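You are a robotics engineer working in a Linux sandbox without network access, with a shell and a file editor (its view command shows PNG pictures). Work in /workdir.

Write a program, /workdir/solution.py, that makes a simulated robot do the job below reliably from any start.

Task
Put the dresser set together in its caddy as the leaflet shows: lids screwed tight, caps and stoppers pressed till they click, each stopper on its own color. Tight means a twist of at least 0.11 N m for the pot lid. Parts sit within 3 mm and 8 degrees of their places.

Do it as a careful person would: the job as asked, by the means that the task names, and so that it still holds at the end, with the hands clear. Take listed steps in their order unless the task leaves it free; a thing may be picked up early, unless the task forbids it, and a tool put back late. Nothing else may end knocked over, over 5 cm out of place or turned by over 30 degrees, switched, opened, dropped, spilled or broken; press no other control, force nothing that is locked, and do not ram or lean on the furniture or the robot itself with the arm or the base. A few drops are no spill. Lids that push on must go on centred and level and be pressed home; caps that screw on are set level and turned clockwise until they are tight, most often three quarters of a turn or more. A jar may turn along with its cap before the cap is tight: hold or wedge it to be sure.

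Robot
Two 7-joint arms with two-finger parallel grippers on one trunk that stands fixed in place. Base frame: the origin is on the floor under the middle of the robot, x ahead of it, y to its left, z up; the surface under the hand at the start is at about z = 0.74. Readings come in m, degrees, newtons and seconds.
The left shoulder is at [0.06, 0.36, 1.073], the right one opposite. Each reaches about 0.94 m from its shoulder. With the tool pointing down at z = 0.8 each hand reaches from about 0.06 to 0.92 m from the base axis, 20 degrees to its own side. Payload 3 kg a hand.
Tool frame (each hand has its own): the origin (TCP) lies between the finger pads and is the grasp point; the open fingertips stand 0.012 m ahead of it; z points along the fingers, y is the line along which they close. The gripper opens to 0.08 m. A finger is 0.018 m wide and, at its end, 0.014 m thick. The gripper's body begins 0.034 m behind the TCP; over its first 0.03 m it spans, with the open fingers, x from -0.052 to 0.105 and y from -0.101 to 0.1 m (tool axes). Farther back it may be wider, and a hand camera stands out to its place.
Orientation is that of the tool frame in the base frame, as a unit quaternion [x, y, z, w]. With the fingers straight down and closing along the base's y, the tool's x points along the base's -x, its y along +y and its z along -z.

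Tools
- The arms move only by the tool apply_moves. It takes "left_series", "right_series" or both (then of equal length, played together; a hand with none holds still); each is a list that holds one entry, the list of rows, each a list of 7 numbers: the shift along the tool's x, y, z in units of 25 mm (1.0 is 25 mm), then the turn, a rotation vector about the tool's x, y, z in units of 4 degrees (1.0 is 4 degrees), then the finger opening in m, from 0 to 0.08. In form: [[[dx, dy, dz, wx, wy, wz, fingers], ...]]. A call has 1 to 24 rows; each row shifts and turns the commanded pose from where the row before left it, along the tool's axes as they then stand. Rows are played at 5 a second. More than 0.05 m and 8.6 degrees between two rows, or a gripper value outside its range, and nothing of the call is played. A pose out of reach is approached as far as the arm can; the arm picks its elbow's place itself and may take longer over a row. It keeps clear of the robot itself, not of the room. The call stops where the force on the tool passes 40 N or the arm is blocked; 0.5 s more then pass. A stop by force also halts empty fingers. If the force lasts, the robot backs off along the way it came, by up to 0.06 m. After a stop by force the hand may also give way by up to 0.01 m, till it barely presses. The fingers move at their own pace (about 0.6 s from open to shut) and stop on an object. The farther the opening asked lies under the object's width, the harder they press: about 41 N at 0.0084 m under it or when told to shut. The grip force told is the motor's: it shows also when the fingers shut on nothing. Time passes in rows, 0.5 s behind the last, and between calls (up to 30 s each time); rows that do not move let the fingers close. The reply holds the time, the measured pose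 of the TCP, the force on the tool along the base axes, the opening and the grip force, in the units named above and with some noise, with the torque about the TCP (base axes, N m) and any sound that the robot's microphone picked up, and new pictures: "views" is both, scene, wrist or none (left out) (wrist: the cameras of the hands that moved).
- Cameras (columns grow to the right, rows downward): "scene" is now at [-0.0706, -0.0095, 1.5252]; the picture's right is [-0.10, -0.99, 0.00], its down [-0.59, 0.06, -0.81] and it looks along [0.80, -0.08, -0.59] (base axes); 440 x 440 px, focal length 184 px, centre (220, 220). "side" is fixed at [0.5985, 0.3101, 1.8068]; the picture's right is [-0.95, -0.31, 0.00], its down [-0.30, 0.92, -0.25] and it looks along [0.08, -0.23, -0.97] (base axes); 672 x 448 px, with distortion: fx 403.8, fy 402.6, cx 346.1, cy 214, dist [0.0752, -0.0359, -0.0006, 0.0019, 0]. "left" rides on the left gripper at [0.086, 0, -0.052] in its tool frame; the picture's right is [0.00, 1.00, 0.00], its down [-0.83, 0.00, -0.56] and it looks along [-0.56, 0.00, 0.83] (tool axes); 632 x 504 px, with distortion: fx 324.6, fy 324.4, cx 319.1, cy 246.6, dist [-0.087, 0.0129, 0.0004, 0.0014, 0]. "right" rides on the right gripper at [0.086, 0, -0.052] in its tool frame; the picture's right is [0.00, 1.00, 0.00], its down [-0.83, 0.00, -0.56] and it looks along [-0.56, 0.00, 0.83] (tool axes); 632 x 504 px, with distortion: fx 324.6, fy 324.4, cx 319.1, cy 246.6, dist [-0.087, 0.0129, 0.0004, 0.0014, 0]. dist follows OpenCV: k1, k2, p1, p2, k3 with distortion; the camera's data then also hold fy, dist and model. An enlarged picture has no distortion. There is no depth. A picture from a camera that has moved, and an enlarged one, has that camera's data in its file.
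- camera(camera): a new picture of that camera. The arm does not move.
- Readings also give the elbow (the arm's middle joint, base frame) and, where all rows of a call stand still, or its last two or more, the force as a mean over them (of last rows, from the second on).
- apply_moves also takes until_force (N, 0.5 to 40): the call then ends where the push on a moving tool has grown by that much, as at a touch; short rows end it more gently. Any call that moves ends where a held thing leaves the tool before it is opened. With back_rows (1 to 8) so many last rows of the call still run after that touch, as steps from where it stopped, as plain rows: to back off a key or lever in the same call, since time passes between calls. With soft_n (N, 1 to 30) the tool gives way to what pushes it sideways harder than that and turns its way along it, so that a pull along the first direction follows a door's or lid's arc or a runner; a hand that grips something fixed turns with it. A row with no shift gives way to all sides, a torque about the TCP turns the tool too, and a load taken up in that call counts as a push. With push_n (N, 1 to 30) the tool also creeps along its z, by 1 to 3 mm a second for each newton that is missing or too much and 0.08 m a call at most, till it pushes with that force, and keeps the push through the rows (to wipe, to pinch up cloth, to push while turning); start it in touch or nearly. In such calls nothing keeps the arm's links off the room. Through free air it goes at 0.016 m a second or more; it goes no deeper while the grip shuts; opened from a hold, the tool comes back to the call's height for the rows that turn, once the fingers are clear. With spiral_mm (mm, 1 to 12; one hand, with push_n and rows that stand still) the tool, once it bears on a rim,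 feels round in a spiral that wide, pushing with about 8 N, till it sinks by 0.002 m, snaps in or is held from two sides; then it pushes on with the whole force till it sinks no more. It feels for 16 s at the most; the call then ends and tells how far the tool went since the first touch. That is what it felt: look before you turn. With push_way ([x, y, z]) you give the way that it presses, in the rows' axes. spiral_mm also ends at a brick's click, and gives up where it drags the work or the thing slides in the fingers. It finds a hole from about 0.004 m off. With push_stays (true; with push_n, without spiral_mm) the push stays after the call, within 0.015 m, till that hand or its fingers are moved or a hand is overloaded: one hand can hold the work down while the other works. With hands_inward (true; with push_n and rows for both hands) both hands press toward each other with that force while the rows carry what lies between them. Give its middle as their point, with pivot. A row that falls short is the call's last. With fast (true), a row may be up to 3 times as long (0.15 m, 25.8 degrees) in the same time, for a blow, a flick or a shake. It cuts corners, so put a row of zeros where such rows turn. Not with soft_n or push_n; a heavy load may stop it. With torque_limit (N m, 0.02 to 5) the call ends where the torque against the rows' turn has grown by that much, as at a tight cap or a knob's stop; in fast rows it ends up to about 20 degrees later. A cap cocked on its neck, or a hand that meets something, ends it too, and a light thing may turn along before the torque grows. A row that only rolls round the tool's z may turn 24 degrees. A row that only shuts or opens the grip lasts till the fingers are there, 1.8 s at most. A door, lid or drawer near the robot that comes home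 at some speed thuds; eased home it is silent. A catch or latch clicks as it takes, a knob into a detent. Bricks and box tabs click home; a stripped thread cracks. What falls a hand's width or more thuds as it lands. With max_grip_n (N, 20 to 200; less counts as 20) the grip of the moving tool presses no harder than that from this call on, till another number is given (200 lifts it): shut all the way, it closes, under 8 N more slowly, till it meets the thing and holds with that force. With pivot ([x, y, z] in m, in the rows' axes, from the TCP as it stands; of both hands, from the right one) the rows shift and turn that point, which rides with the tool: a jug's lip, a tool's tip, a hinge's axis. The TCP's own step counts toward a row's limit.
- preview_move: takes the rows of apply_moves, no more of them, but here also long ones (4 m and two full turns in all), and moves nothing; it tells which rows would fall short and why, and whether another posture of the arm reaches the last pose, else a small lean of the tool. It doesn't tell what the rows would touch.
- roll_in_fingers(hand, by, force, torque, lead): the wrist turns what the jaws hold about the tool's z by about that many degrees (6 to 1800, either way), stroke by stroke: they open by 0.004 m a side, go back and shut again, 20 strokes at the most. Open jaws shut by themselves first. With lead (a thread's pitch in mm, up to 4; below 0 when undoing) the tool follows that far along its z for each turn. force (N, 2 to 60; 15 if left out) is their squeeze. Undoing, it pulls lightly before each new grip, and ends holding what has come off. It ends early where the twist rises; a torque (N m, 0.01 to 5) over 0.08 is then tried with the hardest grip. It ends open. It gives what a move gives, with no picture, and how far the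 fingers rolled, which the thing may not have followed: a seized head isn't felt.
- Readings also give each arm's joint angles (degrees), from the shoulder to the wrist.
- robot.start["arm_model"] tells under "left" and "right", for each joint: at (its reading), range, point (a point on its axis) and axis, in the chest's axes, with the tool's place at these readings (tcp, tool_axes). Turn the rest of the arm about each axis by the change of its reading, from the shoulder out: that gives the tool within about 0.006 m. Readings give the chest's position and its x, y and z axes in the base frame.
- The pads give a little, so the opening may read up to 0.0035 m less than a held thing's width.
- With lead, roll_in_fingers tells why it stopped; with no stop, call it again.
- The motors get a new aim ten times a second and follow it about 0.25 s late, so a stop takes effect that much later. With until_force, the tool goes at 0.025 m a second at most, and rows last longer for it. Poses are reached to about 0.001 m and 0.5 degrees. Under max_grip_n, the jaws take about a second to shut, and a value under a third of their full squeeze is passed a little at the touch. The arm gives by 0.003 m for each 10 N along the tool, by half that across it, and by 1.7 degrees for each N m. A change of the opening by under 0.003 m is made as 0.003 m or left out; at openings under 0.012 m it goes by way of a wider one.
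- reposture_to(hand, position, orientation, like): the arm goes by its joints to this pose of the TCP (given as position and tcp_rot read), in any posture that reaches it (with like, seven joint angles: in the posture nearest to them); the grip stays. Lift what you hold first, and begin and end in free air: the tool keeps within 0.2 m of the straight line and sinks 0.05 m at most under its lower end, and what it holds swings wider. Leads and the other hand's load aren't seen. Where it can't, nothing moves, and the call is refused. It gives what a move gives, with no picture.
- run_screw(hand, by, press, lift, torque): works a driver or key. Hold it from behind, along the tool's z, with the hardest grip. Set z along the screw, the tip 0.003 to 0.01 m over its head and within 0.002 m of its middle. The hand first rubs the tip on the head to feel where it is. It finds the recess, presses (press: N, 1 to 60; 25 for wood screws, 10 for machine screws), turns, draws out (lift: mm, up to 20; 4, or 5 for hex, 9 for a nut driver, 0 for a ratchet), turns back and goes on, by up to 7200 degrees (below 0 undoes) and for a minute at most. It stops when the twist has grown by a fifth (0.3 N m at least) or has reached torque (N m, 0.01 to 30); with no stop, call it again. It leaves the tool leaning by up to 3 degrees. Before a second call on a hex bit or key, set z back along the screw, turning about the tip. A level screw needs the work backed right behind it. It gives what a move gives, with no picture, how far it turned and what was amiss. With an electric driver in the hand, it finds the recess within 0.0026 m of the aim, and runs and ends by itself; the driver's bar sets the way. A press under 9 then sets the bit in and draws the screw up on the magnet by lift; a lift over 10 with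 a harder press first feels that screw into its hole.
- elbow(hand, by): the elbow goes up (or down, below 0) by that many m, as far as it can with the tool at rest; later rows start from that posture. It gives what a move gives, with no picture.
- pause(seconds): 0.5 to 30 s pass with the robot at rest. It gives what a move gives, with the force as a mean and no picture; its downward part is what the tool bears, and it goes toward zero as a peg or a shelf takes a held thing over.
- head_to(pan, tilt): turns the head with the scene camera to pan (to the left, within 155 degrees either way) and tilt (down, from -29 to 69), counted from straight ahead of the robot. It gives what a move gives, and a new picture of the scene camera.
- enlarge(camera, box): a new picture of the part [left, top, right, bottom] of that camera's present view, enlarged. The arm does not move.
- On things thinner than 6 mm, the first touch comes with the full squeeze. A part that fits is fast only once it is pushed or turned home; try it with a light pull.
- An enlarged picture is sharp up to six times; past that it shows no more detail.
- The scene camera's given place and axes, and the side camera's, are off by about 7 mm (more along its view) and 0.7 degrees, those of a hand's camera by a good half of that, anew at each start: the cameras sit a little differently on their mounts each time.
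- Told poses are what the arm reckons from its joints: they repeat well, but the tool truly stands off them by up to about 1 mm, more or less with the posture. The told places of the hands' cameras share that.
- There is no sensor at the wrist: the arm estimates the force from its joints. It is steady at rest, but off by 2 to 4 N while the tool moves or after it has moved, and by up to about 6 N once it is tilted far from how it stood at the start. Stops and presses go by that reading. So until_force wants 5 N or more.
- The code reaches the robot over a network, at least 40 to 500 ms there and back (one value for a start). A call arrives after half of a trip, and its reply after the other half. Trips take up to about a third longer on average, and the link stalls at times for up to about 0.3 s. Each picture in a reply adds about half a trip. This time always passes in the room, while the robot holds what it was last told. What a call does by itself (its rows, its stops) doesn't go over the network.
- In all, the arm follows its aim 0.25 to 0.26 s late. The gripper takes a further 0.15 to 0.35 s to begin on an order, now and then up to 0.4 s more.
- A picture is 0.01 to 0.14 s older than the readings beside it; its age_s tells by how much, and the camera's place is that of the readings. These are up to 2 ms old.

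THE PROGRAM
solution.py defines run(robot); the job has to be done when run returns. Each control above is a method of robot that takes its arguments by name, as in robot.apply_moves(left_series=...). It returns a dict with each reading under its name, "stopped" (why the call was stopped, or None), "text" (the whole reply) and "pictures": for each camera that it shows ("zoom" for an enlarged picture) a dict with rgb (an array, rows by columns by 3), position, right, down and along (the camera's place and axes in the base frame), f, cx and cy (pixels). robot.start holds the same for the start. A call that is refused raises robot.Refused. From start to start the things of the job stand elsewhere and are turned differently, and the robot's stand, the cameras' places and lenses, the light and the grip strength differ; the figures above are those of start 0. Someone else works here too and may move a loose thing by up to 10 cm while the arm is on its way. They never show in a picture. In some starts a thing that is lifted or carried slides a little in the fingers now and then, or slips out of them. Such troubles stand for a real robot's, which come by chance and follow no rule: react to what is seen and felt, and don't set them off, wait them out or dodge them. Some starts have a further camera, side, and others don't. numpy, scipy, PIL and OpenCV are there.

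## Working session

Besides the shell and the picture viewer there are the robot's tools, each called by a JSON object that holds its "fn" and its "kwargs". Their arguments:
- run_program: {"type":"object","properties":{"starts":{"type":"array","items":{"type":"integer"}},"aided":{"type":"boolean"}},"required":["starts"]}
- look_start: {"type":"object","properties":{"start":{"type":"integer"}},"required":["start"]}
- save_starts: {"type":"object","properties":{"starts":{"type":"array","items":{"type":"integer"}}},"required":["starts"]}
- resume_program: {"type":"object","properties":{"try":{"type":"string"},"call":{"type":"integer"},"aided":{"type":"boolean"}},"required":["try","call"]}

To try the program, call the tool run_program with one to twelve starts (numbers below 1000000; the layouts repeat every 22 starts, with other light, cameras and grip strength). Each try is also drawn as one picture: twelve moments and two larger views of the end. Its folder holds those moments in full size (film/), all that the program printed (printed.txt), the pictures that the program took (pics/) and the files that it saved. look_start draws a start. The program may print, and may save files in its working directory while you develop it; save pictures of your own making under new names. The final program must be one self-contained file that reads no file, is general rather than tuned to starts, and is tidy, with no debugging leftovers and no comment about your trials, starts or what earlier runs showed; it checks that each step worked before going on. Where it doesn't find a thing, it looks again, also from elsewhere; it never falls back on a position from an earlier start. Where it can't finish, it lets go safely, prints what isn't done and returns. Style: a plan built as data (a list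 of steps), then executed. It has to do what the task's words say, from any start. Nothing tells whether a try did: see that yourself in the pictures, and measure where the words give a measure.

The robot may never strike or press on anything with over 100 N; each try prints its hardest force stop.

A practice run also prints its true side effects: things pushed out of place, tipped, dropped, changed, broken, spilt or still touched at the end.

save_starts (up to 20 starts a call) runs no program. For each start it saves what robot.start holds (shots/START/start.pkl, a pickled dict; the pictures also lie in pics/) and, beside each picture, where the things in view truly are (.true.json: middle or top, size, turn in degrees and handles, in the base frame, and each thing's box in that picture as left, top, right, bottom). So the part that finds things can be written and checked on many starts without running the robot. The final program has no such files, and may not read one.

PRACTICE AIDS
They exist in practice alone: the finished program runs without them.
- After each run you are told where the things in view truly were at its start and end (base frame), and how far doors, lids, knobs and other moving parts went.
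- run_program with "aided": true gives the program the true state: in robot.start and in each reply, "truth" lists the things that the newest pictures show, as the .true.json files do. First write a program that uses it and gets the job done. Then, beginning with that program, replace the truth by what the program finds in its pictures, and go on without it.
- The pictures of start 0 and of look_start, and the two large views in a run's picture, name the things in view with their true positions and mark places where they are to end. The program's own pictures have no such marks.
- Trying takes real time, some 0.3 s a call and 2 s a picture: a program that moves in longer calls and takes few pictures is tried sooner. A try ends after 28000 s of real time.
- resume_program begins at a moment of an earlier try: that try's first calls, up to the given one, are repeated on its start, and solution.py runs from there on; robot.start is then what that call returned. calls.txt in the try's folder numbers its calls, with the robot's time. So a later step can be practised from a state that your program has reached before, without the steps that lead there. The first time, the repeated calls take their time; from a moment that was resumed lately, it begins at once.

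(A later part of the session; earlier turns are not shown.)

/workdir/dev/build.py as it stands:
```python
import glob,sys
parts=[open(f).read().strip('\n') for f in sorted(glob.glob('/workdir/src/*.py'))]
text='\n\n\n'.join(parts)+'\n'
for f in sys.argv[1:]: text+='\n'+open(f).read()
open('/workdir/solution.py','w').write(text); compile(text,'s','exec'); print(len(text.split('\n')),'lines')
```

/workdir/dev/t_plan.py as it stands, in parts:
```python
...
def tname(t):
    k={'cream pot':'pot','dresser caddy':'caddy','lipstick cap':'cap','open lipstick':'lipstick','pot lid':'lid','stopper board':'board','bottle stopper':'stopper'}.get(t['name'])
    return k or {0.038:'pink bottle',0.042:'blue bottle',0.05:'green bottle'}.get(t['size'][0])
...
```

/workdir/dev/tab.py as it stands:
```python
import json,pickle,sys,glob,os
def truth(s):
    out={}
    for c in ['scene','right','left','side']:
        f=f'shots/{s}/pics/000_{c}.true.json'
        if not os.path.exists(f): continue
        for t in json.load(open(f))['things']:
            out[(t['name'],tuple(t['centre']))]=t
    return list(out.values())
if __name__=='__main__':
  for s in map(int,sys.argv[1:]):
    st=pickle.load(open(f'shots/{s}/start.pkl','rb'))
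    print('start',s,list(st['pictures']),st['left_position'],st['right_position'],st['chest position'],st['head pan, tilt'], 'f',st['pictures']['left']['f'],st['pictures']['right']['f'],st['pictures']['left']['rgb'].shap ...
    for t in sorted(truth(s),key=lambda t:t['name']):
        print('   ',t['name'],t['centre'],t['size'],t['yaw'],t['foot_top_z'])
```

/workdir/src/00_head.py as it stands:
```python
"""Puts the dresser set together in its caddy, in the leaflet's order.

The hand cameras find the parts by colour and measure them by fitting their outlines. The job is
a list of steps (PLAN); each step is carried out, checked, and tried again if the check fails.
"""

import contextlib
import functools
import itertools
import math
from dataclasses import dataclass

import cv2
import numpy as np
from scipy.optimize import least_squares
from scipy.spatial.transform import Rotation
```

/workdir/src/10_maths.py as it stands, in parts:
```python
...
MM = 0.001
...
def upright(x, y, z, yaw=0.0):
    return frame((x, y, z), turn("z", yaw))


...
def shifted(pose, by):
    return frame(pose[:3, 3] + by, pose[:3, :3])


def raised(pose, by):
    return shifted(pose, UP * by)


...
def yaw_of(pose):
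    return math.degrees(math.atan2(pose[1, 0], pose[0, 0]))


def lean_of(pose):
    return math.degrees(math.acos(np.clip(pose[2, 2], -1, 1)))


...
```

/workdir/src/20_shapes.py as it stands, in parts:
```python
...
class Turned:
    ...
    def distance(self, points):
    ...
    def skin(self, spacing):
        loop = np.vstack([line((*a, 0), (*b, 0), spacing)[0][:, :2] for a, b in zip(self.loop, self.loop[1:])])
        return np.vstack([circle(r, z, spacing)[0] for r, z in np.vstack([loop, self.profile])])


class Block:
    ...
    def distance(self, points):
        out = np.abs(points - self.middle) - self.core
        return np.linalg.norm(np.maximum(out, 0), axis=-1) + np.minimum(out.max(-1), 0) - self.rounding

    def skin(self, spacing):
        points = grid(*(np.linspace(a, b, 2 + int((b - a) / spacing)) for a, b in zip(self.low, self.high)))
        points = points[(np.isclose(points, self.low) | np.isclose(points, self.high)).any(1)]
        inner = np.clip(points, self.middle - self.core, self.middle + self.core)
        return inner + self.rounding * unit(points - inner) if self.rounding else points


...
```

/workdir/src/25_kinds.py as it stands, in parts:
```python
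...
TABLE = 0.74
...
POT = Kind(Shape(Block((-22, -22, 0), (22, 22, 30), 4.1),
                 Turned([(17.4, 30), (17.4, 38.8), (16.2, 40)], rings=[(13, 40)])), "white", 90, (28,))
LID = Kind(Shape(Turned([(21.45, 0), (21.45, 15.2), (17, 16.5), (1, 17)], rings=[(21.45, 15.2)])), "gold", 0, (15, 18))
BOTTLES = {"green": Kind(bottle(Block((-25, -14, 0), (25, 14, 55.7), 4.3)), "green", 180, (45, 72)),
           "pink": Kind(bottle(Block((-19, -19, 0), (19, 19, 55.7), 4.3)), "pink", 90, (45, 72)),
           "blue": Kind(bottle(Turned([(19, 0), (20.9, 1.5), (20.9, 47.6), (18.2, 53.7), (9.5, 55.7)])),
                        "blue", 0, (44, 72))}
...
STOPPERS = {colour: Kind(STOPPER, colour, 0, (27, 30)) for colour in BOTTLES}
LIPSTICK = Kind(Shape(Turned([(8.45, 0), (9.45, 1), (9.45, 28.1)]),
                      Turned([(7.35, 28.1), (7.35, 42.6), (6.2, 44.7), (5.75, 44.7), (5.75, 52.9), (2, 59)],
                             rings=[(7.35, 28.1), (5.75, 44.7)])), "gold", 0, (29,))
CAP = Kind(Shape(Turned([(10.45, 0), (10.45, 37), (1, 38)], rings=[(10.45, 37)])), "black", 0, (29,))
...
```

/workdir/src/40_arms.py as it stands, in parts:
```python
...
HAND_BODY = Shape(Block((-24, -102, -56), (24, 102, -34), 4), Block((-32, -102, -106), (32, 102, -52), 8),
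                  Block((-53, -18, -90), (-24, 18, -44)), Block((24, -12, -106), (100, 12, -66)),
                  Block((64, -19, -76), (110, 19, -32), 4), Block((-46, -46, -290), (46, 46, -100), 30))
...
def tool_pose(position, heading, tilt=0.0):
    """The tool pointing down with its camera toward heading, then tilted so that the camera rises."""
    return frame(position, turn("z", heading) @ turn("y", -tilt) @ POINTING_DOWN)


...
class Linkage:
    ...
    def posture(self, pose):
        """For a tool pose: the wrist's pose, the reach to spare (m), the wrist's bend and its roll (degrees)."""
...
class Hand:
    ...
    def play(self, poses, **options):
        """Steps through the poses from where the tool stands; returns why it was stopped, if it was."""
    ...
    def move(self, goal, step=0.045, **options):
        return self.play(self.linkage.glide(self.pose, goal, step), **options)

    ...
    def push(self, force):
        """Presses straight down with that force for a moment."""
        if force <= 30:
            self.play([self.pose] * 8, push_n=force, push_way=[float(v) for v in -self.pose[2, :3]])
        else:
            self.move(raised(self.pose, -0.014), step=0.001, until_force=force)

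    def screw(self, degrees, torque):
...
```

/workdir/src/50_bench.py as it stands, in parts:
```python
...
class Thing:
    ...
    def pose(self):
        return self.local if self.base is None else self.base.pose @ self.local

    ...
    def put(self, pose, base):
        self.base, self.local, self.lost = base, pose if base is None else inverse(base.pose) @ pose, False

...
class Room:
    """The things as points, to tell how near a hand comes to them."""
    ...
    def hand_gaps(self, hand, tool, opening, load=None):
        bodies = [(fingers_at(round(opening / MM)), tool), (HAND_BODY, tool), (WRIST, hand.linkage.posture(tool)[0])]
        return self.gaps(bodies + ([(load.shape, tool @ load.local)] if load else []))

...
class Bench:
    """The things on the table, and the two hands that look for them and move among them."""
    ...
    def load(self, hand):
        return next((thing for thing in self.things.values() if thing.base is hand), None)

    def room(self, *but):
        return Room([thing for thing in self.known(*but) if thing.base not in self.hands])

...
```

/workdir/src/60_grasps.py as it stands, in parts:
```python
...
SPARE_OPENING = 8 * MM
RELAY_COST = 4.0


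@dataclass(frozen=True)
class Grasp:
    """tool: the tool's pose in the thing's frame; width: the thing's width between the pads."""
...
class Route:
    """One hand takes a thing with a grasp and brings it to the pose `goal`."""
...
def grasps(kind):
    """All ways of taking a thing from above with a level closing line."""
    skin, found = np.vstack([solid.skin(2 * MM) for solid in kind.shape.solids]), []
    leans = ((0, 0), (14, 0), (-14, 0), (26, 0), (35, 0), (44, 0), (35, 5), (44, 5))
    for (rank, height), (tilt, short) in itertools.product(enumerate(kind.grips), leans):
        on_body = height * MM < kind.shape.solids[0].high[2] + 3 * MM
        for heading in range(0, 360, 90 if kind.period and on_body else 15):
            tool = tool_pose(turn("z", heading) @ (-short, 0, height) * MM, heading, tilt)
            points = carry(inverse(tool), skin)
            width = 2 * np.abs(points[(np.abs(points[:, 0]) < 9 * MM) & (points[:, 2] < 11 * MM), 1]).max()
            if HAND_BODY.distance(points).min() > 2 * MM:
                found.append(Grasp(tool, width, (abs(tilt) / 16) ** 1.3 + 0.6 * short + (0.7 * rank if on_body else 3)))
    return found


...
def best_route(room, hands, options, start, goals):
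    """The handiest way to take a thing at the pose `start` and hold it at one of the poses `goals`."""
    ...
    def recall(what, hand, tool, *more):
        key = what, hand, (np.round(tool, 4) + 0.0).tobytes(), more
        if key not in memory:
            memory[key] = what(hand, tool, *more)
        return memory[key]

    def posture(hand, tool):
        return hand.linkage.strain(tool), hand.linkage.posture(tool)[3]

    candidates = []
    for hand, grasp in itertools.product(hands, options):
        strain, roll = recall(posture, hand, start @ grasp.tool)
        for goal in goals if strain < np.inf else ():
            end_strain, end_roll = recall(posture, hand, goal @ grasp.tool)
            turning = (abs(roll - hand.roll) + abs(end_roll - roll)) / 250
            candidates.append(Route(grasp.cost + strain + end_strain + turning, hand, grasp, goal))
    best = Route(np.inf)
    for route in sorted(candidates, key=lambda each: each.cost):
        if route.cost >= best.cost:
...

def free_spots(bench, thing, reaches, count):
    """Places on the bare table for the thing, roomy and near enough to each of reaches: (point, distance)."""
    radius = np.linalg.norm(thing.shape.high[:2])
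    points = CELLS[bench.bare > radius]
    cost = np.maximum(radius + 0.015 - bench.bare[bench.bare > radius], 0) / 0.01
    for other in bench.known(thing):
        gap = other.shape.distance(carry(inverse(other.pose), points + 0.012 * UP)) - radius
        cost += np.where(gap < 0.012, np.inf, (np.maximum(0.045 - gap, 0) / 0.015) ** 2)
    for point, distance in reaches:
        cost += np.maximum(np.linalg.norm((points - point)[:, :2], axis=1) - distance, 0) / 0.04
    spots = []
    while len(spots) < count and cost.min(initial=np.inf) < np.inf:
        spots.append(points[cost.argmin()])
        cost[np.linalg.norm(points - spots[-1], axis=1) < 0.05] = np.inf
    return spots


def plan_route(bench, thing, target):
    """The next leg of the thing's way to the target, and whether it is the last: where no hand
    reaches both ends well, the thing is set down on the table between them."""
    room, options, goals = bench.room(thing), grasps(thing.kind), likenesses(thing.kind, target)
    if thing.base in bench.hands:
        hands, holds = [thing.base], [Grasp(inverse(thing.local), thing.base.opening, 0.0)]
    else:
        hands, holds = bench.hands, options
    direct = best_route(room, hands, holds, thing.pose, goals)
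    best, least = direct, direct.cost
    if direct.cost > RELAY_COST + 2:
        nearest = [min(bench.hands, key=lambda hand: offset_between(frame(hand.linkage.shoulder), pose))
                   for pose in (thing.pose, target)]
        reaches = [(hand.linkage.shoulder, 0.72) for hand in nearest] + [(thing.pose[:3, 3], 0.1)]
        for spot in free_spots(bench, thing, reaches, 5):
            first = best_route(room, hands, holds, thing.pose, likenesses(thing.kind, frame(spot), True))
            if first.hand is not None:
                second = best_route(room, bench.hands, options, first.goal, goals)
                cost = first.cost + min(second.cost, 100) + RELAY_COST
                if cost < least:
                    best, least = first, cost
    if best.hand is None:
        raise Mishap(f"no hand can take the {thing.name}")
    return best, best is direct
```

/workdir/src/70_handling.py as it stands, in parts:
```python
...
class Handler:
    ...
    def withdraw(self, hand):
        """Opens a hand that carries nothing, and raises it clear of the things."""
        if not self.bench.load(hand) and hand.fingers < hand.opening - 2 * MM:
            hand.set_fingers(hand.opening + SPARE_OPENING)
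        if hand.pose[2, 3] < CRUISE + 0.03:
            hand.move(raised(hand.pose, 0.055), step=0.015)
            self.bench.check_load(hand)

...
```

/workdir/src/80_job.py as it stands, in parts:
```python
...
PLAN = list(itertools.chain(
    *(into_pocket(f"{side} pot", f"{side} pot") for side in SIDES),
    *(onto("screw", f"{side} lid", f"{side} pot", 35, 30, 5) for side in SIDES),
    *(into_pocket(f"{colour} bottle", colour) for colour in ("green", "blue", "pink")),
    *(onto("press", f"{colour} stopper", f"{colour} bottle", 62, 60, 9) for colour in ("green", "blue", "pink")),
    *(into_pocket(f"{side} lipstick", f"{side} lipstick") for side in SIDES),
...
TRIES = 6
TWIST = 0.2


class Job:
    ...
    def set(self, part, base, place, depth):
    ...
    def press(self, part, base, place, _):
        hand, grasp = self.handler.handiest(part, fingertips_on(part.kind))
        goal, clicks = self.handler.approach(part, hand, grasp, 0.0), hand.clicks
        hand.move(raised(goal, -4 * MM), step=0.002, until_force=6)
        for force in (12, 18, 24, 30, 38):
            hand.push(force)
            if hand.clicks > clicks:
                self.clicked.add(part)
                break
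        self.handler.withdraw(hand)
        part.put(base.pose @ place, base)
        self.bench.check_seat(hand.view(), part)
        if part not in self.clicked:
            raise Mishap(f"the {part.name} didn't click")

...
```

View /workdir/runs/013_start7/film.png

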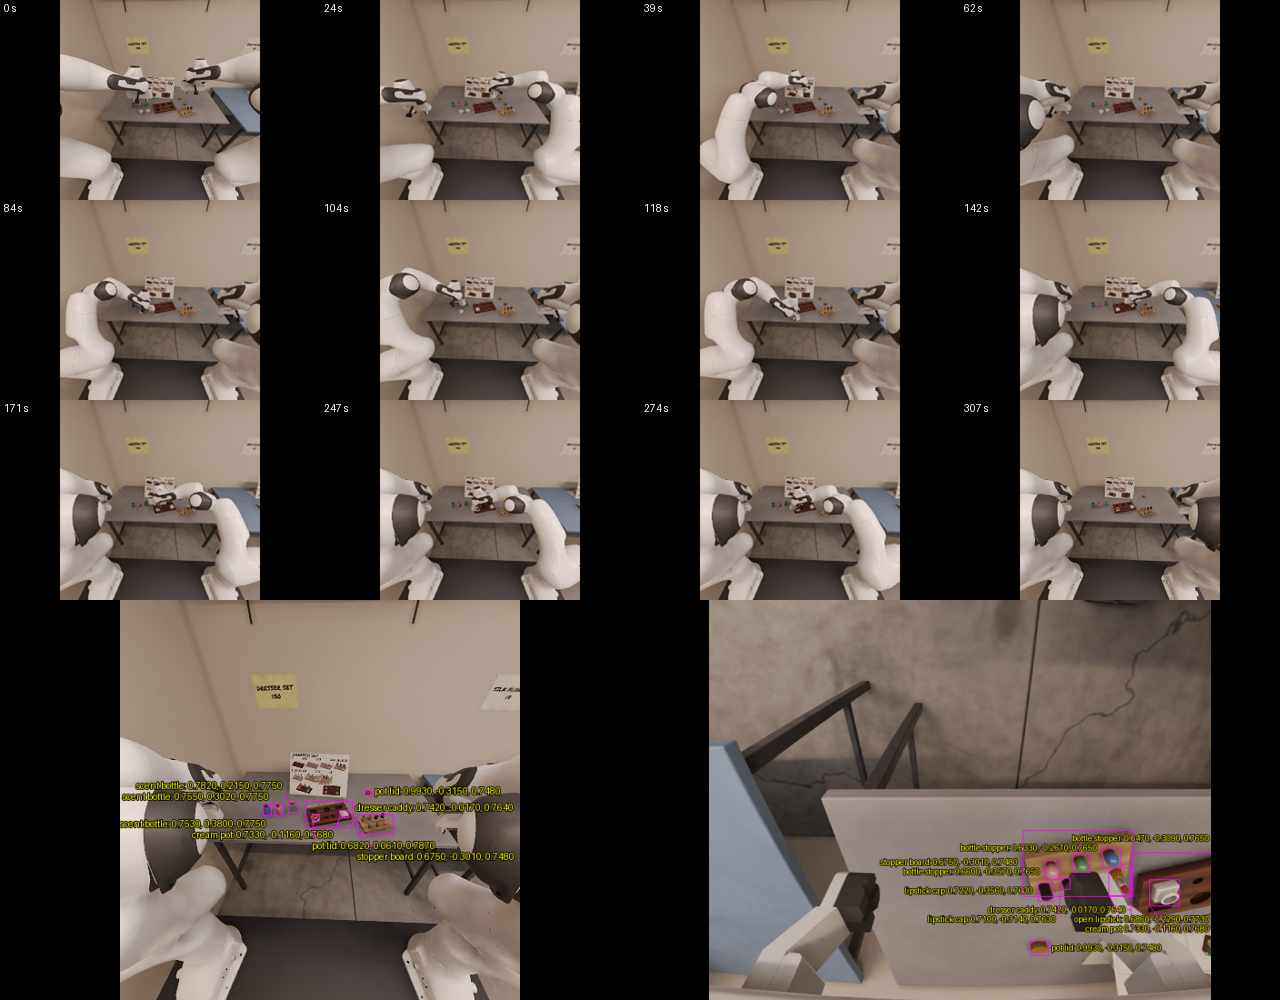

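```bash
cd /workdir && cat > /tmp/t.py <<'E'
exec(open('/workdir/dev/lib.py').read())
class R: pass
r=R(); r.start=pickle.load(open('shots/7/start.pkl','rb')); b=Bench(r); h=b.hands[1]; L=h.linkage
print(r.start['arm_model']['right']['range'], r.start['arm_model']['right']['at'])
for z in (0.016,0.045,0.1):
  for tilt in (26,35,44,48,50,55,60,70):
    for x in np.arange(1.2,0.7,-0.001):
        p=tool_pose((x,L.shoulder[1],TABLE+z),0,tilt)
        if L.posture(p)[1]>0: break
    print(z,tilt,round(x-L.shoulder[0],3),np.round(L.posture(p)[2:],0),Room([]).hand_gaps(h,p,0.05)*1e3, [ (d,np.round(L.posture(shifted(p,(-d/1e3,0,0)))[1:3],3)*[1e3,1]) for d in (5,10,20,40)])
E
python /tmp/t.py; grep -rn "joints allow" runs/013_start7/calls.txt | head -3; sed -n 174,186p runs/013_start7/log.txt | cut -c1-220
```

```text
[[-164.0, 164.0], [-99.0, 99.0], [-164.0, 164.0], [6.0, 174.0], [-164.0, 164.0], [-33.0, 179.0], [-209.0, 119.0]] [7.0, -3.11, 4.88, 120.14, 0.31, 63.01, 11.78]
0.016 26 0.869 [  37. -180.] [2.17] [(5, array([ 5.  , 31.98])), (10, array([10. , 29.4])), (20, array([20.  , 25.67])), (40, array([39.  , 20.24]))]
0.016 35 0.882 [  25. -180.] [1.83] [(5, array([ 5.  , 20.38])), (10, array([10.  , 17.87])), (20, array([20.  , 14.18])), (40, array([39.  ,  8.76]))]
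0.016 44 0.889 [  14. -180.] [1.84] [(5, array([5.  , 9.08])), (10, array([10.  ,  6.49])), (20, array([19.  ,  2.74])), (40, array([-56.  , -25.96]))]
0.016 48 0.889 [   8. -180.] [1.95] [(5, array([5.  , 3.55])), (10, array([10.  ,  1.05])), (20, array([-63.  , -21.57])), (40, array([-43.  , -21.36]))]
0.016 50 0.889 [   6. -180.] [2.03] [(5, array([5.  , 1.11])), (10, array([-66.  , -19.36])), (20, array([-56.  , -19.25])), (40, array([-36.  , -19.02]))]
0.016 55 0.827 [-11.   0.] [-2.18] [(5, array([ 5.  , -6.32])), (10, array([10.  , -3.79])), (20, array([20.  , -0.12])), (40, array([40.  , -5.21]))]
0.016 60 0.841 [-5.  0.] [-7.9] [(5, array([ 5.  , -0.35])), (10, array([10.  , -2.15])), (20, array([20.  , -5.82])), (40, array([ 40.  , -11.16]))]
0.016 70 0.865 [-6.  0.] [-18.75] [(5, array([  5. , -11.5])), (10, array([ 10.  , -14.09])), (20, array([ 20.  , -17.82])), (40, array([ 39.  , -23.24]))]
0.045 26 0.875 [  39. -180.] [20.] [(5, array([ 5.  , 34.09])), (10, array([10.  , 31.58])), (20, array([20.  , 27.91])), (40, array([40.  , 22.57]))]
0.045 35 0.89 [  28. -180.] [20.] [(5, array([ 5.  , 22.96])), (10, array([10. , 20.4])), (20, array([20.  , 16.68])), (40, array([39.  , 11.27]))]
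0.045 44 0.898 [  16. -180.] [20.] [(5, array([ 5.  , 11.43])), (10, array([10.  ,  8.86])), (20, array([19.  ,  5.12])), (40, array([-62.  , -28.16]))]
0.045 48 0.899 [  11. -180.] [20.] [(5, array([5. , 6.1])), (10, array([10.  ,  3.56])), (20, array([-69.  , -23.77])), (40, array([-49.  , -23.61]))]
0.045 50 0.899 [   8. -180.] [20.] [(5, array([5.  , 3.46])), (10, array([10.  ,  0.93])), (20, array([-62.  , -21.46])), (40, array([-43.  , -21.29]))]
0.045 55 0.897 [   1. -180.] [20.] [(5, array([-59.  , -15.72])), (10, array([-55.  , -15.67])), (20, array([-45.  , -15.58])), (40, array([-25.  , -15.38]))]
0.045 60 0.846 [-7.  0.] [20.] [(5, array([ 6.  , -2.68])), (10, array([10.  , -0.18])), (20, array([20.  , -3.46])), (40, array([40.  , -8.75]))]
0.045 70 0.871 [-4.  0.] [10.25] [(5, array([ 5.  , -9.23])), (10, array([ 10.  , -11.79])), (20, array([ 20.  , -15.49])), (40, array([ 40.  , -20.85]))]
0.1 26 0.884 [  43. -180.] [20.] [(5, array([ 5.  , 38.67])), (10, array([10.  , 36.14])), (20, array([20.  , 32.48])), (40, array([40.  , 27.21]))]
0.1 35 0.901 [  32. -180.] [20.] [(5, array([ 5.  , 27.39])), (10, array([10.  , 24.85])), (20, array([20.  , 21.17])), (40, array([40.  , 15.85]))]
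0.1 44 0.911 [  20. -180.] [20.] [(5, array([ 6.  , 15.55])), (10, array([11.  , 13.08])), (20, array([20.  ,  9.44])), (40, array([40.  ,  4.11]))]
0.1 48 0.914 [  16. -180.] [20.] [(5, array([ 5. , 10.7])), (10, array([10.  ,  8.13])), (20, array([20.  ,  4.42])), (40, array([-60.  , -27.75]))]
0.1 50 0.914 [  12. -180.] [20.] [(5, array([6.  , 7.69])), (10, array([11.  ,  5.23])), (20, array([20.  ,  1.59])), (40, array([-53.  , -25.48]))]
0.1 55 0.915 [   7. -180.] [20.] [(5, array([5.  , 1.69])), (10, array([-68.  , -19.82])), (20, array([-58.  , -19.78])), (40, array([-38.  , -19.69]))]
0.1 60 0.852 [-11.   0.] [20.] [(5, array([ 6.  , -6.97])), (10, array([11.  , -4.53])), (20, array([21.  , -0.96])), (40, array([41. , -4.2]))]
0.1 70 0.879 [-0.  0.] [20.] [(5, array([ 6.  , -4.97])), (10, array([10.  , -7.47])), (20, array([ 20.  , -11.09])), (40, array([ 40.  , -16.33]))]
  ROUTE right lid right cost 14.7 h 18 w 42.9 pick (931.9,-248.8,758.0|0.0,145.0) place (734.4,-115.5,801.1|-43.2,145.0) last True 3.9s
    [87] t=286.2 right (932.4,-248.8,875.4|0.0,145.0) F[ 1.3 -0.9  0.1] T[ 0.   2.2 -0.6]e-1 g51.3/0.1 j7 -148.2 []
    view 39 right call 87 t=286.2 tool (932.4,-248.8,875.4|0.0,145.0)
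      follow right lid d=[ 1.   -0.25  0.  ] -> (932.9,-249.0,740.0|0.0,0.0) seen 1.00 edges 0.68 paint 0.75
    [88] t=288.5 right (932.5,-248.5,778.4|0.0,145.0) F[ 0.3 -1.2  1. ] T[-0.7  1.1  0.1]e-1 g51.3/0.1 j7 -150.9 []
    [89] t=289.5 right (932.4,-248.6,778.2|0.0,145.0) F[ 0.4 -1.2  0.9] T[-0.7  1.1  0.2]e-1 g51.3/0.0 j7 -150.9 []
    view 40 right call 89 t=289.5 tool (932.4,-248.6,778.2|-0.0,145.0)
      follow right lid d=[0. 0. 0.] -> (932.9,-249.0,740.0|0.0,0.0) seen 0.90 edges 0.07 paint 0.01
  MISHAP [89] v40 the right lid isn't where it was
    [90] t=291.2 right (933.1,-248.2,833.0|0.0,145.0) F[ 0.1 -0.4 -0.1] T[0.4 1.2 0.2]e-1 g51.3/0.0 j7 -148.7 []
    [91] t=293.5 right (853.4,-260.5,937.3|0.2,161.9) F[ 0.9 -0.9 -0.5] T[-0.4  1.5 -0.9]e-1 g80.1/0.1 j7 -152.3 []
    view 41 right call 91 t=293.5 tool (853.4,-260.5,937.3|0.1,161.9)
  STOCK v41 0.1s ['right lid(992.9,-314.0,740.0|0.0,0.0)'] missing []
```

```bash
cd /workdir && cat > /tmp/t.py <<'E'
exec(open('/workdir/dev/t_plan.py').read().split("if __name__")[0])
rng=np.random.default_rng(0); S=np.array([[.06,.36],[.06,-.36]])
ang=rng.uniform(0,6.283,4000); d=rng.uniform(.05,.1,4000); mv=np.c_[np.cos(ang),np.sin(ang)]*d[:,None]
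tot={}
for s in range(22):
    T=truth(s)+(truth(s+22) if s<18 else []); P={}
    for t in T: P.setdefault(tname(t),{})[tuple(np.round(t['centre'][:2],2))]=np.array(t['centre'][:2])
    out=[]
    for k in ('pot','lid','green bottle','blue bottle','pink bottle'):
        for p in P.get(k,{}).values():
            r=np.linalg.norm(p-S,axis=1).min(); q=np.linalg.norm((p+mv)[:,None]-S,axis=2).min(1)
            tot.setdefault(k,[]).append([(q>x).mean() for x in (.884,.895,.917)])
            if r>.78: out.append(f"{k} {r:.3f} p={(q>.884).mean():.2f}")
    print(s,out)
for k,v in tot.items(): print(k,np.mean(v,0)*100)
E
python /tmp/t.py; grep -n "STOCK" runs/01[0-3]*/log.txt | grep -v "v1[0-9] \|v2[0-9] " | cut -c1-170; grep -B3 "isn't where" runs/012_start[03]/log.txt | cut -c1-200
```

```text
0 ['lid 0.801 p=0.04', 'blue bottle 0.886 p=0.52', 'pink bottle 0.812 p=0.10']
1 []
2 ['blue bottle 0.835 p=0.27', 'pink bottle 0.824 p=0.18']
3 ['lid 0.783 p=0.00', 'lid 0.866 p=0.43', 'pink bottle 0.783 p=0.00']
4 ['lid 0.841 p=0.30', 'green bottle 0.876 p=0.48', 'blue bottle 0.880 p=0.49']
5 ['lid 0.791 p=0.01', 'blue bottle 0.842 p=0.31']
6 ['lid 0.815 p=0.12', 'green bottle 0.795 p=0.02']
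7 ['lid 0.880 p=0.49']
8 ['lid 0.782 p=0.00', 'pink bottle 0.843 p=0.32']
9 ['green bottle 0.865 p=0.43', 'blue bottle 0.827 p=0.20', 'pink bottle 0.799 p=0.04', 'pink bottle 0.799 p=0.04']
10 ['lid 0.817 p=0.13', 'lid 0.811 p=0.10']
11 ['green bottle 0.838 p=0.28']
12 ['lid 0.835 p=0.26', 'green bottle 0.900 p=0.59', 'blue bottle 0.886 p=0.52']
13 ['lid 0.833 p=0.24', 'green bottle 0.781 p=0.00', 'blue bottle 0.854 p=0.38']
14 ['lid 0.859 p=0.40', 'green bottle 0.818 p=0.14']
15 ['lid 0.847 p=0.34', 'green bottle 0.898 p=0.57', 'blue bottle 0.801 p=0.04']
16 ['lid 0.794 p=0.02', 'green bottle 0.853 p=0.37', 'blue bottle 0.877 p=0.48']
17 ['blue bottle 0.872 p=0.47', 'pink bottle 0.824 p=0.18']
18 ['lid 0.814 p=0.11', 'blue bottle 0.824 p=0.18', 'pink bottle 0.822 p=0.16']
19 ['green bottle 0.834 p=0.26', 'blue bottle 0.817 p=0.13', 'pink bottle 0.823 p=0.17']
20 ['lid 0.825 p=0.19', 'lid 0.782 p=0.00']
21 ['lid 0.812 p=0.10', 'lid 0.861 p=0.41', 'blue bottle 0.788 p=0.00', 'pink bottle 0.797 p=0.03']
pot [0. 0. 0.]
lid [8.26 6.14 2.86]
green bottle [13.69 11.43  7.36]
blue bottle [18.18 14.94  9.16]
pink bottle [5.28 2.99 0.53]
runs/010_start6/log.txt:335:  STOCK v66 0.3s ['pink bottle(795.0,160.9,740.0|-15.3,0.0)'] missing []
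runs/012_start0/log.txt:704:  STOCK v119 0.1s ['right cap(718.9,8.4,776.4|-85.5,0.0)'] missing []
runs/012_start2/log.txt:42:  STOCK v37 1.5s ['board(654.9,-318.5,740.0|-80.8,0.0)', 'left lid(811.3,-274.6,740.0|0.0,0.0)', 'right lid(790.1,-372.2,740.0|0.0,0.0)', 'gree
runs/012_start2/log.txt:44:  STOCK v38 0.8s ['left pot(742.6,361.3,740.0|14.8,0.0)', 'right pot(724.4,227.3,740.0|-16.7,0.0)', 'blue bottle(893.8,341.2,740.0|0.0,0.0)'] m
runs/012_start2/log.txt:678:  STOCK v132 0.3s ['right cap(499.0,-85.9,740.0|0.0,0.0)'] missing []
runs/012_start2/log.txt:690:  STOCK v134 0.2s [] missing ['right cap']
runs/012_start2/log.txt:694:  STOCK v135 0.2s [] missing ['right cap']
runs/012_start2/log.txt:697:  STOCK v136 0.2s [] missing ['right cap']
runs/012_start2/log.txt:701:  STOCK v137 0.2s [] missing ['right cap']
runs/012_start2/log.txt:705:  STOCK v138 0.2s [] missing ['right cap']
runs/012_start2/log.txt:708:  STOCK v139 0.2s [] missing ['right cap']
runs/012_start2/log.txt:712:  STOCK v140 0.2s [] missing ['right cap']
runs/012_start2/log.txt:716:  STOCK v141 0.2s [] missing ['right cap']
runs/012_start2/log.txt:720:  STOCK v142 0.2s [] missing ['right cap']
runs/012_start2/log.txt:724:  STOCK v143 0.2s [] missing ['right cap']
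runs/012_start2/log.txt:728:  STOCK v144 0.2s [] missing ['right cap']
runs/012_start2/log.txt:732:  STOCK v145 0.2s [] missing ['right cap']
runs/012_start2/log.txt:736:  STOCK v146 0.2s ['right cap(521.1,-723.6,740.0|0.0,0.0)'] missing []
runs/012_start2/log.txt:746:  STOCK v148 0.2s [] missing ['right cap']
runs/012_start2/log.txt:750:  STOCK v149 0.2s ['right cap(638.1,-755.3,740.0|0.0,0.0)'] missing []
runs/012_start2/log.txt:760:  STOCK v151 0.2s [] missing ['right cap']
runs/012_start2/log.txt:763:  STOCK v152 0.2s ['right cap(589.1,-811.3,740.0|0.0,0.0)'] missing []
runs/012_start2/log.txt:773:  STOCK v154 0.2s [] missing ['right cap']
runs/012_start2/log.txt:777:  STOCK v155 0.2s ['right cap(581.4,-755.8,740.0|0.0,0.0)'] missing []
runs/012_start3/log.txt:194:  STOCK v43 0.1s ['right lid(845.2,-199.4,740.0|0.0,0.0)'] missing []
runs/012_start3/log.txt:762:  STOCK v131 0.1s ['right cap(773.8,-52.1,777.8|-100.3,0.0)'] missing []
runs/013_start7/log.txt:186:  STOCK v41 0.1s ['right lid(992.9,-314.0,740.0|0.0,0.0)'] missing []
runs/013_start9/log.txt:180:  STOCK v40 0.1s ['right lid(736.4,-445.3,740.0|0.0,0.0)'] missing []
runs/013_start9/log.txt:253:  STOCK v51 1.3s ['green bottle(913.1,218.7,740.0|124.5,0.0)'] missing []
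runs/012_start0/log.txt-    view 118 right call 302 t=765.1 tool (718.8,6.7,874.9|-115.1,179.8)
runs/012_start0/log.txt-      follow caddy d=[-0.   -0.03  0.06] -> (760.4,11.0,739.9|-115.5,0.0) seen 0.34 edges 0.80 paint 0.96
runs/012_start0/log.txt-      follow right lipstick unseen
runs/012_start0/log.txt:  MISHAP [302] v118 the right cap isn't where it was
--
runs/012_start3/log.txt-    [96] t=292.6 right (917.3,-236.3,778.4|15.0,145.0) F[-1.3  1.6 -1.3] T[-2.5  0.2 -1.1]e-1 g49.5/0.1 j7 -178.4 []
runs/012_start3/log.txt-    [97] t=293.4 right (917.2,-236.6,778.1|15.0,145.0) F[-0.7  1.7 -1.8] T[-2.3  0.3 -0.7]e-1 g49.5/0.1 j7 -178.3 []
runs/012_start3/log.txt-    view 42 right call 97 t=293.4 tool (917.2,-236.6,778.1|15.0,145.0)
runs/012_start3/log.txt:  MISHAP [97] v42 the right lid isn't where it was
--
runs/012_start3/log.txt-    view 130 right call 336 t=842.9 tool (773.7,-53.2,837.4|-85.6,179.9)
runs/012_start3/log.txt-      follow caddy d=[ 0.04 -0.24 -0.24] -> (807.5,-28.9,740.6|-85.3,0.0) seen 0.23 edges 0.86 paint 0.95
runs/012_start3/log.txt-      follow right lipstick unseen
runs/012_start3/log.txt:  MISHAP [336] v130 the right cap isn't where it was
```

```bash
cd /workdir && grep -n "push_n" runs/012_start0/calls.txt | head -5 | cut -c1-120; cat > solution.py <<'E'
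def run(robot):
    def show(t,r): print(t,r['time'],r['right_position'],r['right_ft_force'],r['stopped'],r.get('heard'))
    def mv(rows,**k): return robot.apply_moves(right_series=[rows],**k)
    show('start',robot.start)
    show('pause',robot.pause(seconds=1))
    show('+6mm uf7',mv([[0,0,0.04,0,0,0,0]]*7,until_force=7))
    show('pause',robot.pause(seconds=1))
    show('push30',mv([[0,0,0,0,0,0,0]]*8,push_n=30))
    show('+4mm',mv([[0,0,0.04,0,0,0,0]]*4+[[0]*7]*2))
    show('+1mm',mv([[0,0,0.04,0,0,0,0]]*1+[[0]*7]*2))
    show('+1mm',mv([[0,0,0.04,0,0,0,0]]*1+[[0]*7]*2))
    show('+1mm',mv([[0,0,0.04,0,0,0,0]]*1+[[0]*7]*2))
    show('+1mm',mv([[0,0,0.04,0,0,0,0]]*1+[[0]*7]*2))
    show('up',mv([[0,0,-0.55,0,0,0,0]]*4))
    show('pause',robot.pause(seconds=1))
E
```

```text
(no output)
```

{"fn": "resume_program", "kwargs": {"try": "012_start0", "call": 171}}

```text
start 0: the program ran to its end; ended at 513 s after 11 calls; force stops 1, the hardest at 40 N; side effects: none; picture: runs/014_start0/film.png
truly, at the start (base frame, m): dresser caddy middle [0.76, 0.01, 0.764], turned -116.0 degrees; scent bottle middle [0.871, 0.32, 0.775], turned -114.0 degrees; scent bottle middle [0.944, 0.306, 0.775], turned -93.0 degrees; scent bottle middle [0.796, 0.234, 0.775], turned -78.0 degrees; cream pot middle [0.604, 0.21, 0.76], turned -81.0 degrees; open lipstick middle [0.748, -0.301, 0.773], turned -117.0 degrees; cream pot middle [0.694, 0.342, 0.76], turned -74.0 degrees; open lipstick middle [0.728, -0.34, 0.773], turned -117.0 degrees; bottle stopper middle [0.642, -0.378, 0.765], turned -117.0 degrees; bottle stopper middle [0.687, -0.288, 0.765], turned -117.0 degrees; bottle stopper middle [0.665, -0.333, 0.765], turned -117.0 degrees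; pot lid middle [0.744, -0.189, 0.748], turned -62.0 degrees; lipstick cap middle [0.709, -0.38, 0.763], turned -117.0 degrees; pot lid middle [0.859, -0.305, 0.748], turned -85.0 degrees; lipstick cap middle [0.689, -0.419, 0.763], turned -117.0 degrees; stopper board middle [0.692, -0.346, 0.748], turned -117.0 degrees
truly, at the end (base frame, m): dresser caddy middle [0.76, 0.011, 0.764], turned -116.0 degrees; scent bottle middle [0.827, 0.073, 0.783], turned -116.0 degrees; scent bottle middle [0.789, -0.003, 0.783], turned -74.0 degrees; scent bottle middle [0.753, -0.08, 0.783], turned -116.0 degrees; cream pot middle [0.767, 0.109, 0.768], turned -26.0 degrees; open lipstick middle [0.748, -0.301, 0.773], turned -117.0 degrees; cream pot middle [0.687, -0.056, 0.768], turned -114.0 degrees; open lipstick middle [0.728, -0.34, 0.773], turned -117.0 degrees; bottle stopper middle [0.642, -0.378, 0.765], turned -117.0 degrees; bottle stopper middle [0.687, -0.288, 0.765], turned -117.0 degrees; bottle stopper middle [0.753, -0.08, 0.828], turned -100.0 degrees; pot lid middle [0.687, -0.056, 0.787], turned 125.0 degrees; lipstick cap middle [0.709, -0.38, 0.763], turned -117.0 degrees; pot lid middle [0.767, 0.109, 0.787], turned 159.0 degrees; lipstick cap middle [0.689, -0.419, 0.763], turned -117.0 degrees; dresser set leaflet middle [1.054, -0.139, 0.873], turned -106.0 degrees
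start 496.3 [0.7554, -0.0787, 0.8602] [-4.1, -2.5, 29.3] None snap
pause 497.9 [0.7555, -0.0788, 0.8602] [-3.8, -2.6, 29.1] None None
+6mm uf7 499.7 [0.757, -0.0792, 0.8605] [0.0, -1.2, 4.1] stopped in row 6 (right hand): the force on the tool changed by as much as was asked; the commanded pose now lies on the row's line, as far along as the tool got None
pause 501.4 [0.757, -0.0792, 0.8606] [-0.2, -1.0, 4.0] None None
push30 503.6 [0.7584, -0.0792, 0.8605] [-6.7, -5.8, 31.0] None None
+4mm 505.4 [0.7598, -0.0786, 0.8605] [-0.3, -1.2, 5.6] stopped in row 6 (right hand): the force on the tool passed its limit at 40 N (the readings are from after the stop); the commanded pose is now the measured one None
+1mm 506.6 [0.7598, -0.0791, 0.8606] [0.5, -1.6, 6.0] None None
+1mm 507.9 [0.7606, -0.0794, 0.8607] [-0.4, -2.3, 7.9] None None
+1mm 509.1 [0.7606, -0.079, 0.8607] [-0.6, -3.2, 9.6] None None
+1mm 510.3 [0.7605, -0.0793, 0.8607] [-0.4, -2.9, 10.7] None None
up 511.8 [0.7587, -0.0795, 0.9109] [0.7, 1.4, -0.6] None None
pause 513.4 [0.7585, -0.0792, 0.911] [0.7, 1.2, -0.1] None None
```

```bash
cd /workdir && python - <<'E'
import re
def sub(f,a,b):
    s=open(f).read(); assert s.count(a)==1,(f,a,s.count(a)); open(f,'w').write(s.replace(a,b))
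sub('src/40_arms.py','''        """Presses straight down with that force for a moment."""
        if force <= 30:
            self.play([self.pose] * 8, push_n=force, push_way=[float(v) for v in -self.pose[2, :3]])
        else:
            self.move(raised(self.pose, -0.014), step=0.001, until_force=force)
''','''        """Presses straight down with that force for a moment; what is over 30 N comes from going deeper."""
        self.play([self.pose] * 8, push_n=min(force, 30), push_way=[float(v) for v in -self.pose[2, :3]])
        if force > 30:
            self.move(raised(self.pose, -0.008), step=0.001, until_force=force - 30)
''')
sub('src/80_job.py','''        for force in (12, 18, 24, 30, 38):
            hand.push(force)
            if hand.clicks > clicks:
                self.clicked.add(part)
                break
        self.handler.withdraw(hand)
        part.put(base.pose @ place, base)
''','''        for force in PUSHES:
            hand.push(force)
            if hand.clicks > clicks or part in self.clicked:
                self.clicked.add(part)
                part.put(base.pose @ place, base)
                break
        self.handler.withdraw(hand)
''')
sub('src/80_job.py','TWIST = 0.2\n','TWIST = 0.2\nPUSHES = (12, 18, 24, 30, 36)\n')
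sub('src/60_grasps.py','''    leans = ((0, 0), (14, 0), (-14, 0), (26, 0), (35, 0), (44, 0), (35, 5), (44, 5))
''','''    leans = [(tilt, 0) for tilt in (0, 14, -14, 26)] + list(itertools.product((35, 40, 44), (0, 5, 10, 15, 20)))
''')
sub('src/60_grasps.py','''            width = 2 * np.abs(points[(np.abs(points[:, 0]) < 9 * MM) & (points[:, 2] < 11 * MM), 1]).max()
            if HAND_BODY.distance(points).min() > 2 * MM:
                found.append(Grasp(tool, width, (abs(tilt) / 16) ** 1.3 + 0.6 * short + (0.7 * rank if on_body else 3)))
''','''            between = (np.abs(points[:, 0]) < 9 * MM) & (np.abs(points[:, 2] - 1 * MM) < 10 * MM)
            width = 2 * np.abs(points[between, 1]).max(initial=0)
            whole = 2 * np.abs(points[between.any() & (np.abs(skin[:, 2] - height * MM) < 9 * MM), 1]).max(initial=1)
            if width > 0.93 * whole and HAND_BODY.distance(points).min() > 2 * MM:
                found.append(Grasp(tool, width, (abs(tilt) / 16) ** 1.3 + 0.6 * short + (0.7 * rank if on_body else 3)))
''')
s=open('src/60_grasps.py').read()
a=s.index("    candidates = []\n"); b=s.index("def free_spots")
s=s[:a]+'''    def routes(tier):
        for hand, grasp in itertools.product(hands, tier):
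            strain, roll = recall(posture, hand, start @ grasp.tool)
            for goal in goals if strain < np.inf else ():
                end_strain, end_roll = recall(posture, hand, goal @ grasp.tool)
                turning = (abs(roll - hand.roll) + abs(end_roll - roll)) / 250
                yield Route(grasp.cost + strain + end_strain + turning, hand, grasp, goal)

    best = Route(np.inf)
    for least, tier in itertools.groupby(sorted(options, key=COST), COST):
        if least >= best.cost:
            break
        for route in sorted(routes(tier), key=COST):
            if route.cost >= best.cost:
                break
            cost = route.cost + sum(recall(room.crowding, route.hand, pose @ route.grasp.tool,
                                           round(route.grasp.width + SPARE_OPENING, 3)) for pose in (start, route.goal))
            if cost < best.cost:
                best = Route(cost, route.hand, route.grasp, route.goal)
    return best


'''+s[b:]
s=s.replace("RELAY_COST = 4.0\n","RELAY_COST = 4.0\nCOST = operator.attrgetter(\"cost\")\n")
open('src/60_grasps.py','w').write(s)
sub('src/00_head.py','import math\n','import math\nimport operator\n')
sub('src/25_kinds.py','(15, 18))','(15, 16.5, 18))')
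E
cat > /tmp/t.py <<'E'
exec(open('/workdir/dev/lib.py').read())
class R: pass
r=R(); r.start=pickle.load(open('shots/7/start.pkl','rb')); b=Bench(r); h=b.hands[1]; L=h.linkage
for n,k in dict(pot=POT,lid=LID,**BOTTLES,st=STOPPERS['pink'],lip=LIPSTICK,cap=CAP).items():
    t0=time.time(); G=grasps(k); t1=time.time()-t0
    d={}
    for g in G:
        if abs(yaw_of(g.tool))<1: d.setdefault(round(g.tool[2,3]*1e3,1),[]).append(f"{180-lean_of(g.tool):.0f}/{-g.tool[0,3]*1e3:.0f}:{g.width*1e3:.0f}")
    print(n,len(G),f'{t1:.1f}s',d)
    if n in('lid','green','blue','pink'):
      out=[]
      for yaw in (0,20,45):
        for x in np.arange(.95,.85,-.002):
            P=upright(L.shoulder[0]+x,L.shoulder[1],TABLE,yaw); ro=best_route(Room([]),[h],G,P,[P])
            if ro.hand: out.append(f"{x:.3f} h{ro.grasp.tool[2,3]*1e3:.0f} t{180-lean_of(ro.grasp.tool):.0f}"); break
      print('    reach',out)
E
python /tmp/t.py
```

```text
pot 0 0.0s {}
lid 0 0.1s {}
    reach []
green 0 0.1s {}
    reach []
pink 0 0.1s {}
    reach []
blue 0 0.1s {}
    reach []
st 0 0.1s {}
lip 0 0.0s {}
cap 0 0.0s {}
```

```bash
cd /workdir && python - <<'E'
s=open('src/60_grasps.py').read()
a=s.index("            between = "); b=s.index("                found.append(Grasp(tool, width, (abs")
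s=s[:a]+'''            x, y, z = np.abs(points[:, 0]), 2 * np.abs(points[:, 1]), points[:, 2]
            width = y[(x < 9 * MM) & (z < 11 * MM)].max(initial=0)
            on_pads = y[(x < 7 * MM) & (np.abs(z - MM) < 8 * MM)].max(initial=0)
            if on_pads > 0.88 * y[np.abs(skin[:, 2] - height * MM) < 9 * MM].max() and HAND_BODY.distance(points).min() > 2 * MM:
'''+s[b:]
open('src/60_grasps.py','w').write(s)
E
python /tmp/t.py
```

```text
pot 76 0.1s {np.float64(28.0): ['0/-0:44', '14/-0:44', '14/-0:44', '26/-0:44', '35/-0:44', '35/5:44', '35/10:44', '35/15:44', '35/20:44', '40/-0:44', '40/5:44', '40/10:44', '40/15:44', '40/20:44', '44/-0:44', '44/5:44', '44/10:44', '44/15:44', '44/20:44']}
lid 1304 1.0s {np.float64(15.0): ['0/-0:43', '14/-0:43', '14/-0:43', '26/-0:43', '35/-0:43', '35/5:43', '35/10:43', '35/15:42', '40/-0:43', '40/5:43', '40/10:43', '40/15:43', '40/20:40', '44/-0:43', '44/5:43', '44/10:43', '44/15:42'], np.float64(16.5): ['0/-0:43', '14/-0:43', '14/-0:43', '26/-0:43', '35/-0:43', '35/5:43', '35/10:43', '35/15:42', '40/-0:43', '40/5:43', '40/10:43', '40/15:43', '40/20:40', '44/-0:43', '44/5:43', '44/10:43', '44/15:43', '44/20:40'], np.float64(18.0): ['0/-0:43', '14/-0:43', '14/-0:43', '26/-0:43', '35/-0:43', '35/5:43', '35/10:43', '35/15:43', '40/-0:43', '40/5:43', '40/10:43', '40/15:43', '44/-0:43', '44/5:43', '44/10:43', '44/15:42']}
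    reach ['0.902 h16 t40', '0.902 h18 t40', '0.904 h18 t40']
green 412 0.7s {np.float64(45.0): ['0/-0:28', '14/-0:28', '14/-0:28', '26/-0:28', '35/-0:28', '35/5:28', '35/10:28', '35/15:28', '35/20:28', '40/-0:28', '40/5:28', '40/10:28', '40/15:28', '40/20:28', '44/-0:28', '44/5:28', '44/10:28', '44/15:28', '44/20:28'], np.float64(72.0): ['0/-0:19', '14/-0:19', '14/-0:19', '26/-0:19', '35/-0:19', '35/5:19', '35/10:19', '40/-0:19', '40/5:19', '40/10:19', '44/-0:19', '44/5:19', '44/10:19']}
    reach ['0.912 h72 t44', '0.916 h72 t44', '0.916 h72 t44']
pink 412 0.7s {np.float64(45.0): ['0/-0:38', '14/-0:38', '14/-0:38', '26/-0:38', '35/-0:38', '35/5:38', '35/10:38', '35/15:38', '35/20:38', '40/-0:38', '40/5:38', '40/10:38', '40/15:38', '40/20:38', '44/-0:38', '44/5:38', '44/10:38', '44/15:38', '44/20:38'], np.float64(72.0): ['0/-0:19', '14/-0:19', '14/-0:19', '26/-0:19', '35/-0:19', '35/5:19', '35/10:19', '40/-0:19', '40/5:19', '40/10:19', '44/-0:19', '44/5:19', '44/10:19']}
    reach ['0.912 h72 t44', '0.916 h72 t44', '0.916 h72 t44']
blue 744 1.1s {np.float64(44.0): ['0/-0:42', '14/-0:42', '14/-0:42', '26/-0:42', '35/-0:42', '35/5:42', '35/10:42', '35/15:42', '35/20:39', '40/-0:42', '40/5:42', '40/10:42', '40/15:42', '44/-0:42', '44/5:42', '44/10:42', '44/15:42', '44/20:39'], np.float64(72.0): ['0/-0:19', '14/-0:19', '14/-0:19', '26/-0:19', '35/-0:19', '35/5:19', '35/10:19', '40/-0:19', '40/5:19', '40/10:19', '44/-0:19', '44/5:19', '44/10:19']}
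    reach ['0.912 h72 t44', '0.916 h72 t44', '0.916 h72 t44']
st 698 0.4s {np.float64(27.0): ['0/-0:22', '14/-0:22', '14/-0:22', '26/-0:22', '35/-0:22', '35/5:22', '35/10:22', '40/-0:22', '40/5:22', '40/10:22', '44/-0:22', '44/5:22', '44/10:22'], np.float64(30.0): ['0/-0:22', '14/-0:22', '14/-0:22', '26/-0:22', '35/-0:22', '35/5:22', '35/10:22', '40/-0:22', '40/5:22', '40/10:22', '44/-0:22', '44/5:22', '44/10:22']}
lip 324 0.2s {np.float64(29.0): ['0/-0:19', '14/-0:19', '14/-0:19', '26/-0:19', '35/-0:19', '35/5:19', '35/10:19', '40/-0:19', '40/5:19', '40/10:19', '44/-0:19', '44/5:19', '44/10:19']}
cap 342 0.2s {np.float64(29.0): ['0/-0:21', '14/-0:21', '14/-0:21', '26/-0:21', '35/-0:21', '35/5:21', '35/10:21', '35/15:20', '40/-0:21', '40/5:21', '40/10:21', '44/-0:21', '44/5:21', '44/10:21', '44/15:20']}
```

```bash
cd /workdir && python - <<'E'
def sub(f,a,b):
    s=open(f).read(); assert s.count(a)==1,(f,a,s.count(a)); open(f,'w').write(s.replace(a,b))
sub('src/60_grasps.py','''            if on_pads > 0.88 * y[np.abs(skin[:, 2] - height * MM) < 9 * MM].max() and HAND_BODY.distance(points).min() > 2 * MM:
''','''            widest = y[np.abs(skin[:, 2] - height * MM) < 9 * MM].max()
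            if on_pads > 0.88 * widest and HAND_BODY.distance(points).min() > 2 * MM:
''')
sub('src/60_grasps.py','''    best, least = direct, direct.cost
''','''    # A grasp at the very edge of the pads is good enough only for fetching a thing nearer.
    best, least = direct, direct.cost + (max(0, direct.grasp.cost - 5) if direct.hand else 0)
''')
E
cat > dev/x3.py <<'E'
_g0=grasps; _used=set(); _pr3=plan_route; _br=best_route
def plan_route(bench,thing,target):
    global best_route
    if ('lid' in thing.name or 'bottle' in thing.name) and thing not in _used:
        _used.add(thing); P=thing.pose
        far=[g for g in grasps(thing.kind) if (np.hypot(*g.tool[:2,3])>.019 if 'lid' in thing.name or 'blue' in thing.name else np.hypot(*g.tool[:2,3])>.009 and g.tool[2,3]>.07)]
        best_route=lambda room,hands,opts,start,goals:_br(room,hands,far if np.allclose(start,P) else opts,start,goals)
    try: return _pr3(bench,thing,target)
    except Mishap:
        best_route=_br; return _pr3(bench,thing,target)
    finally: best_route=_br
PLAN[:]=PLAN[:9]
E
python dev/build.py dev/hooks.py dev/x3.py
```

```text
1660 lines
```

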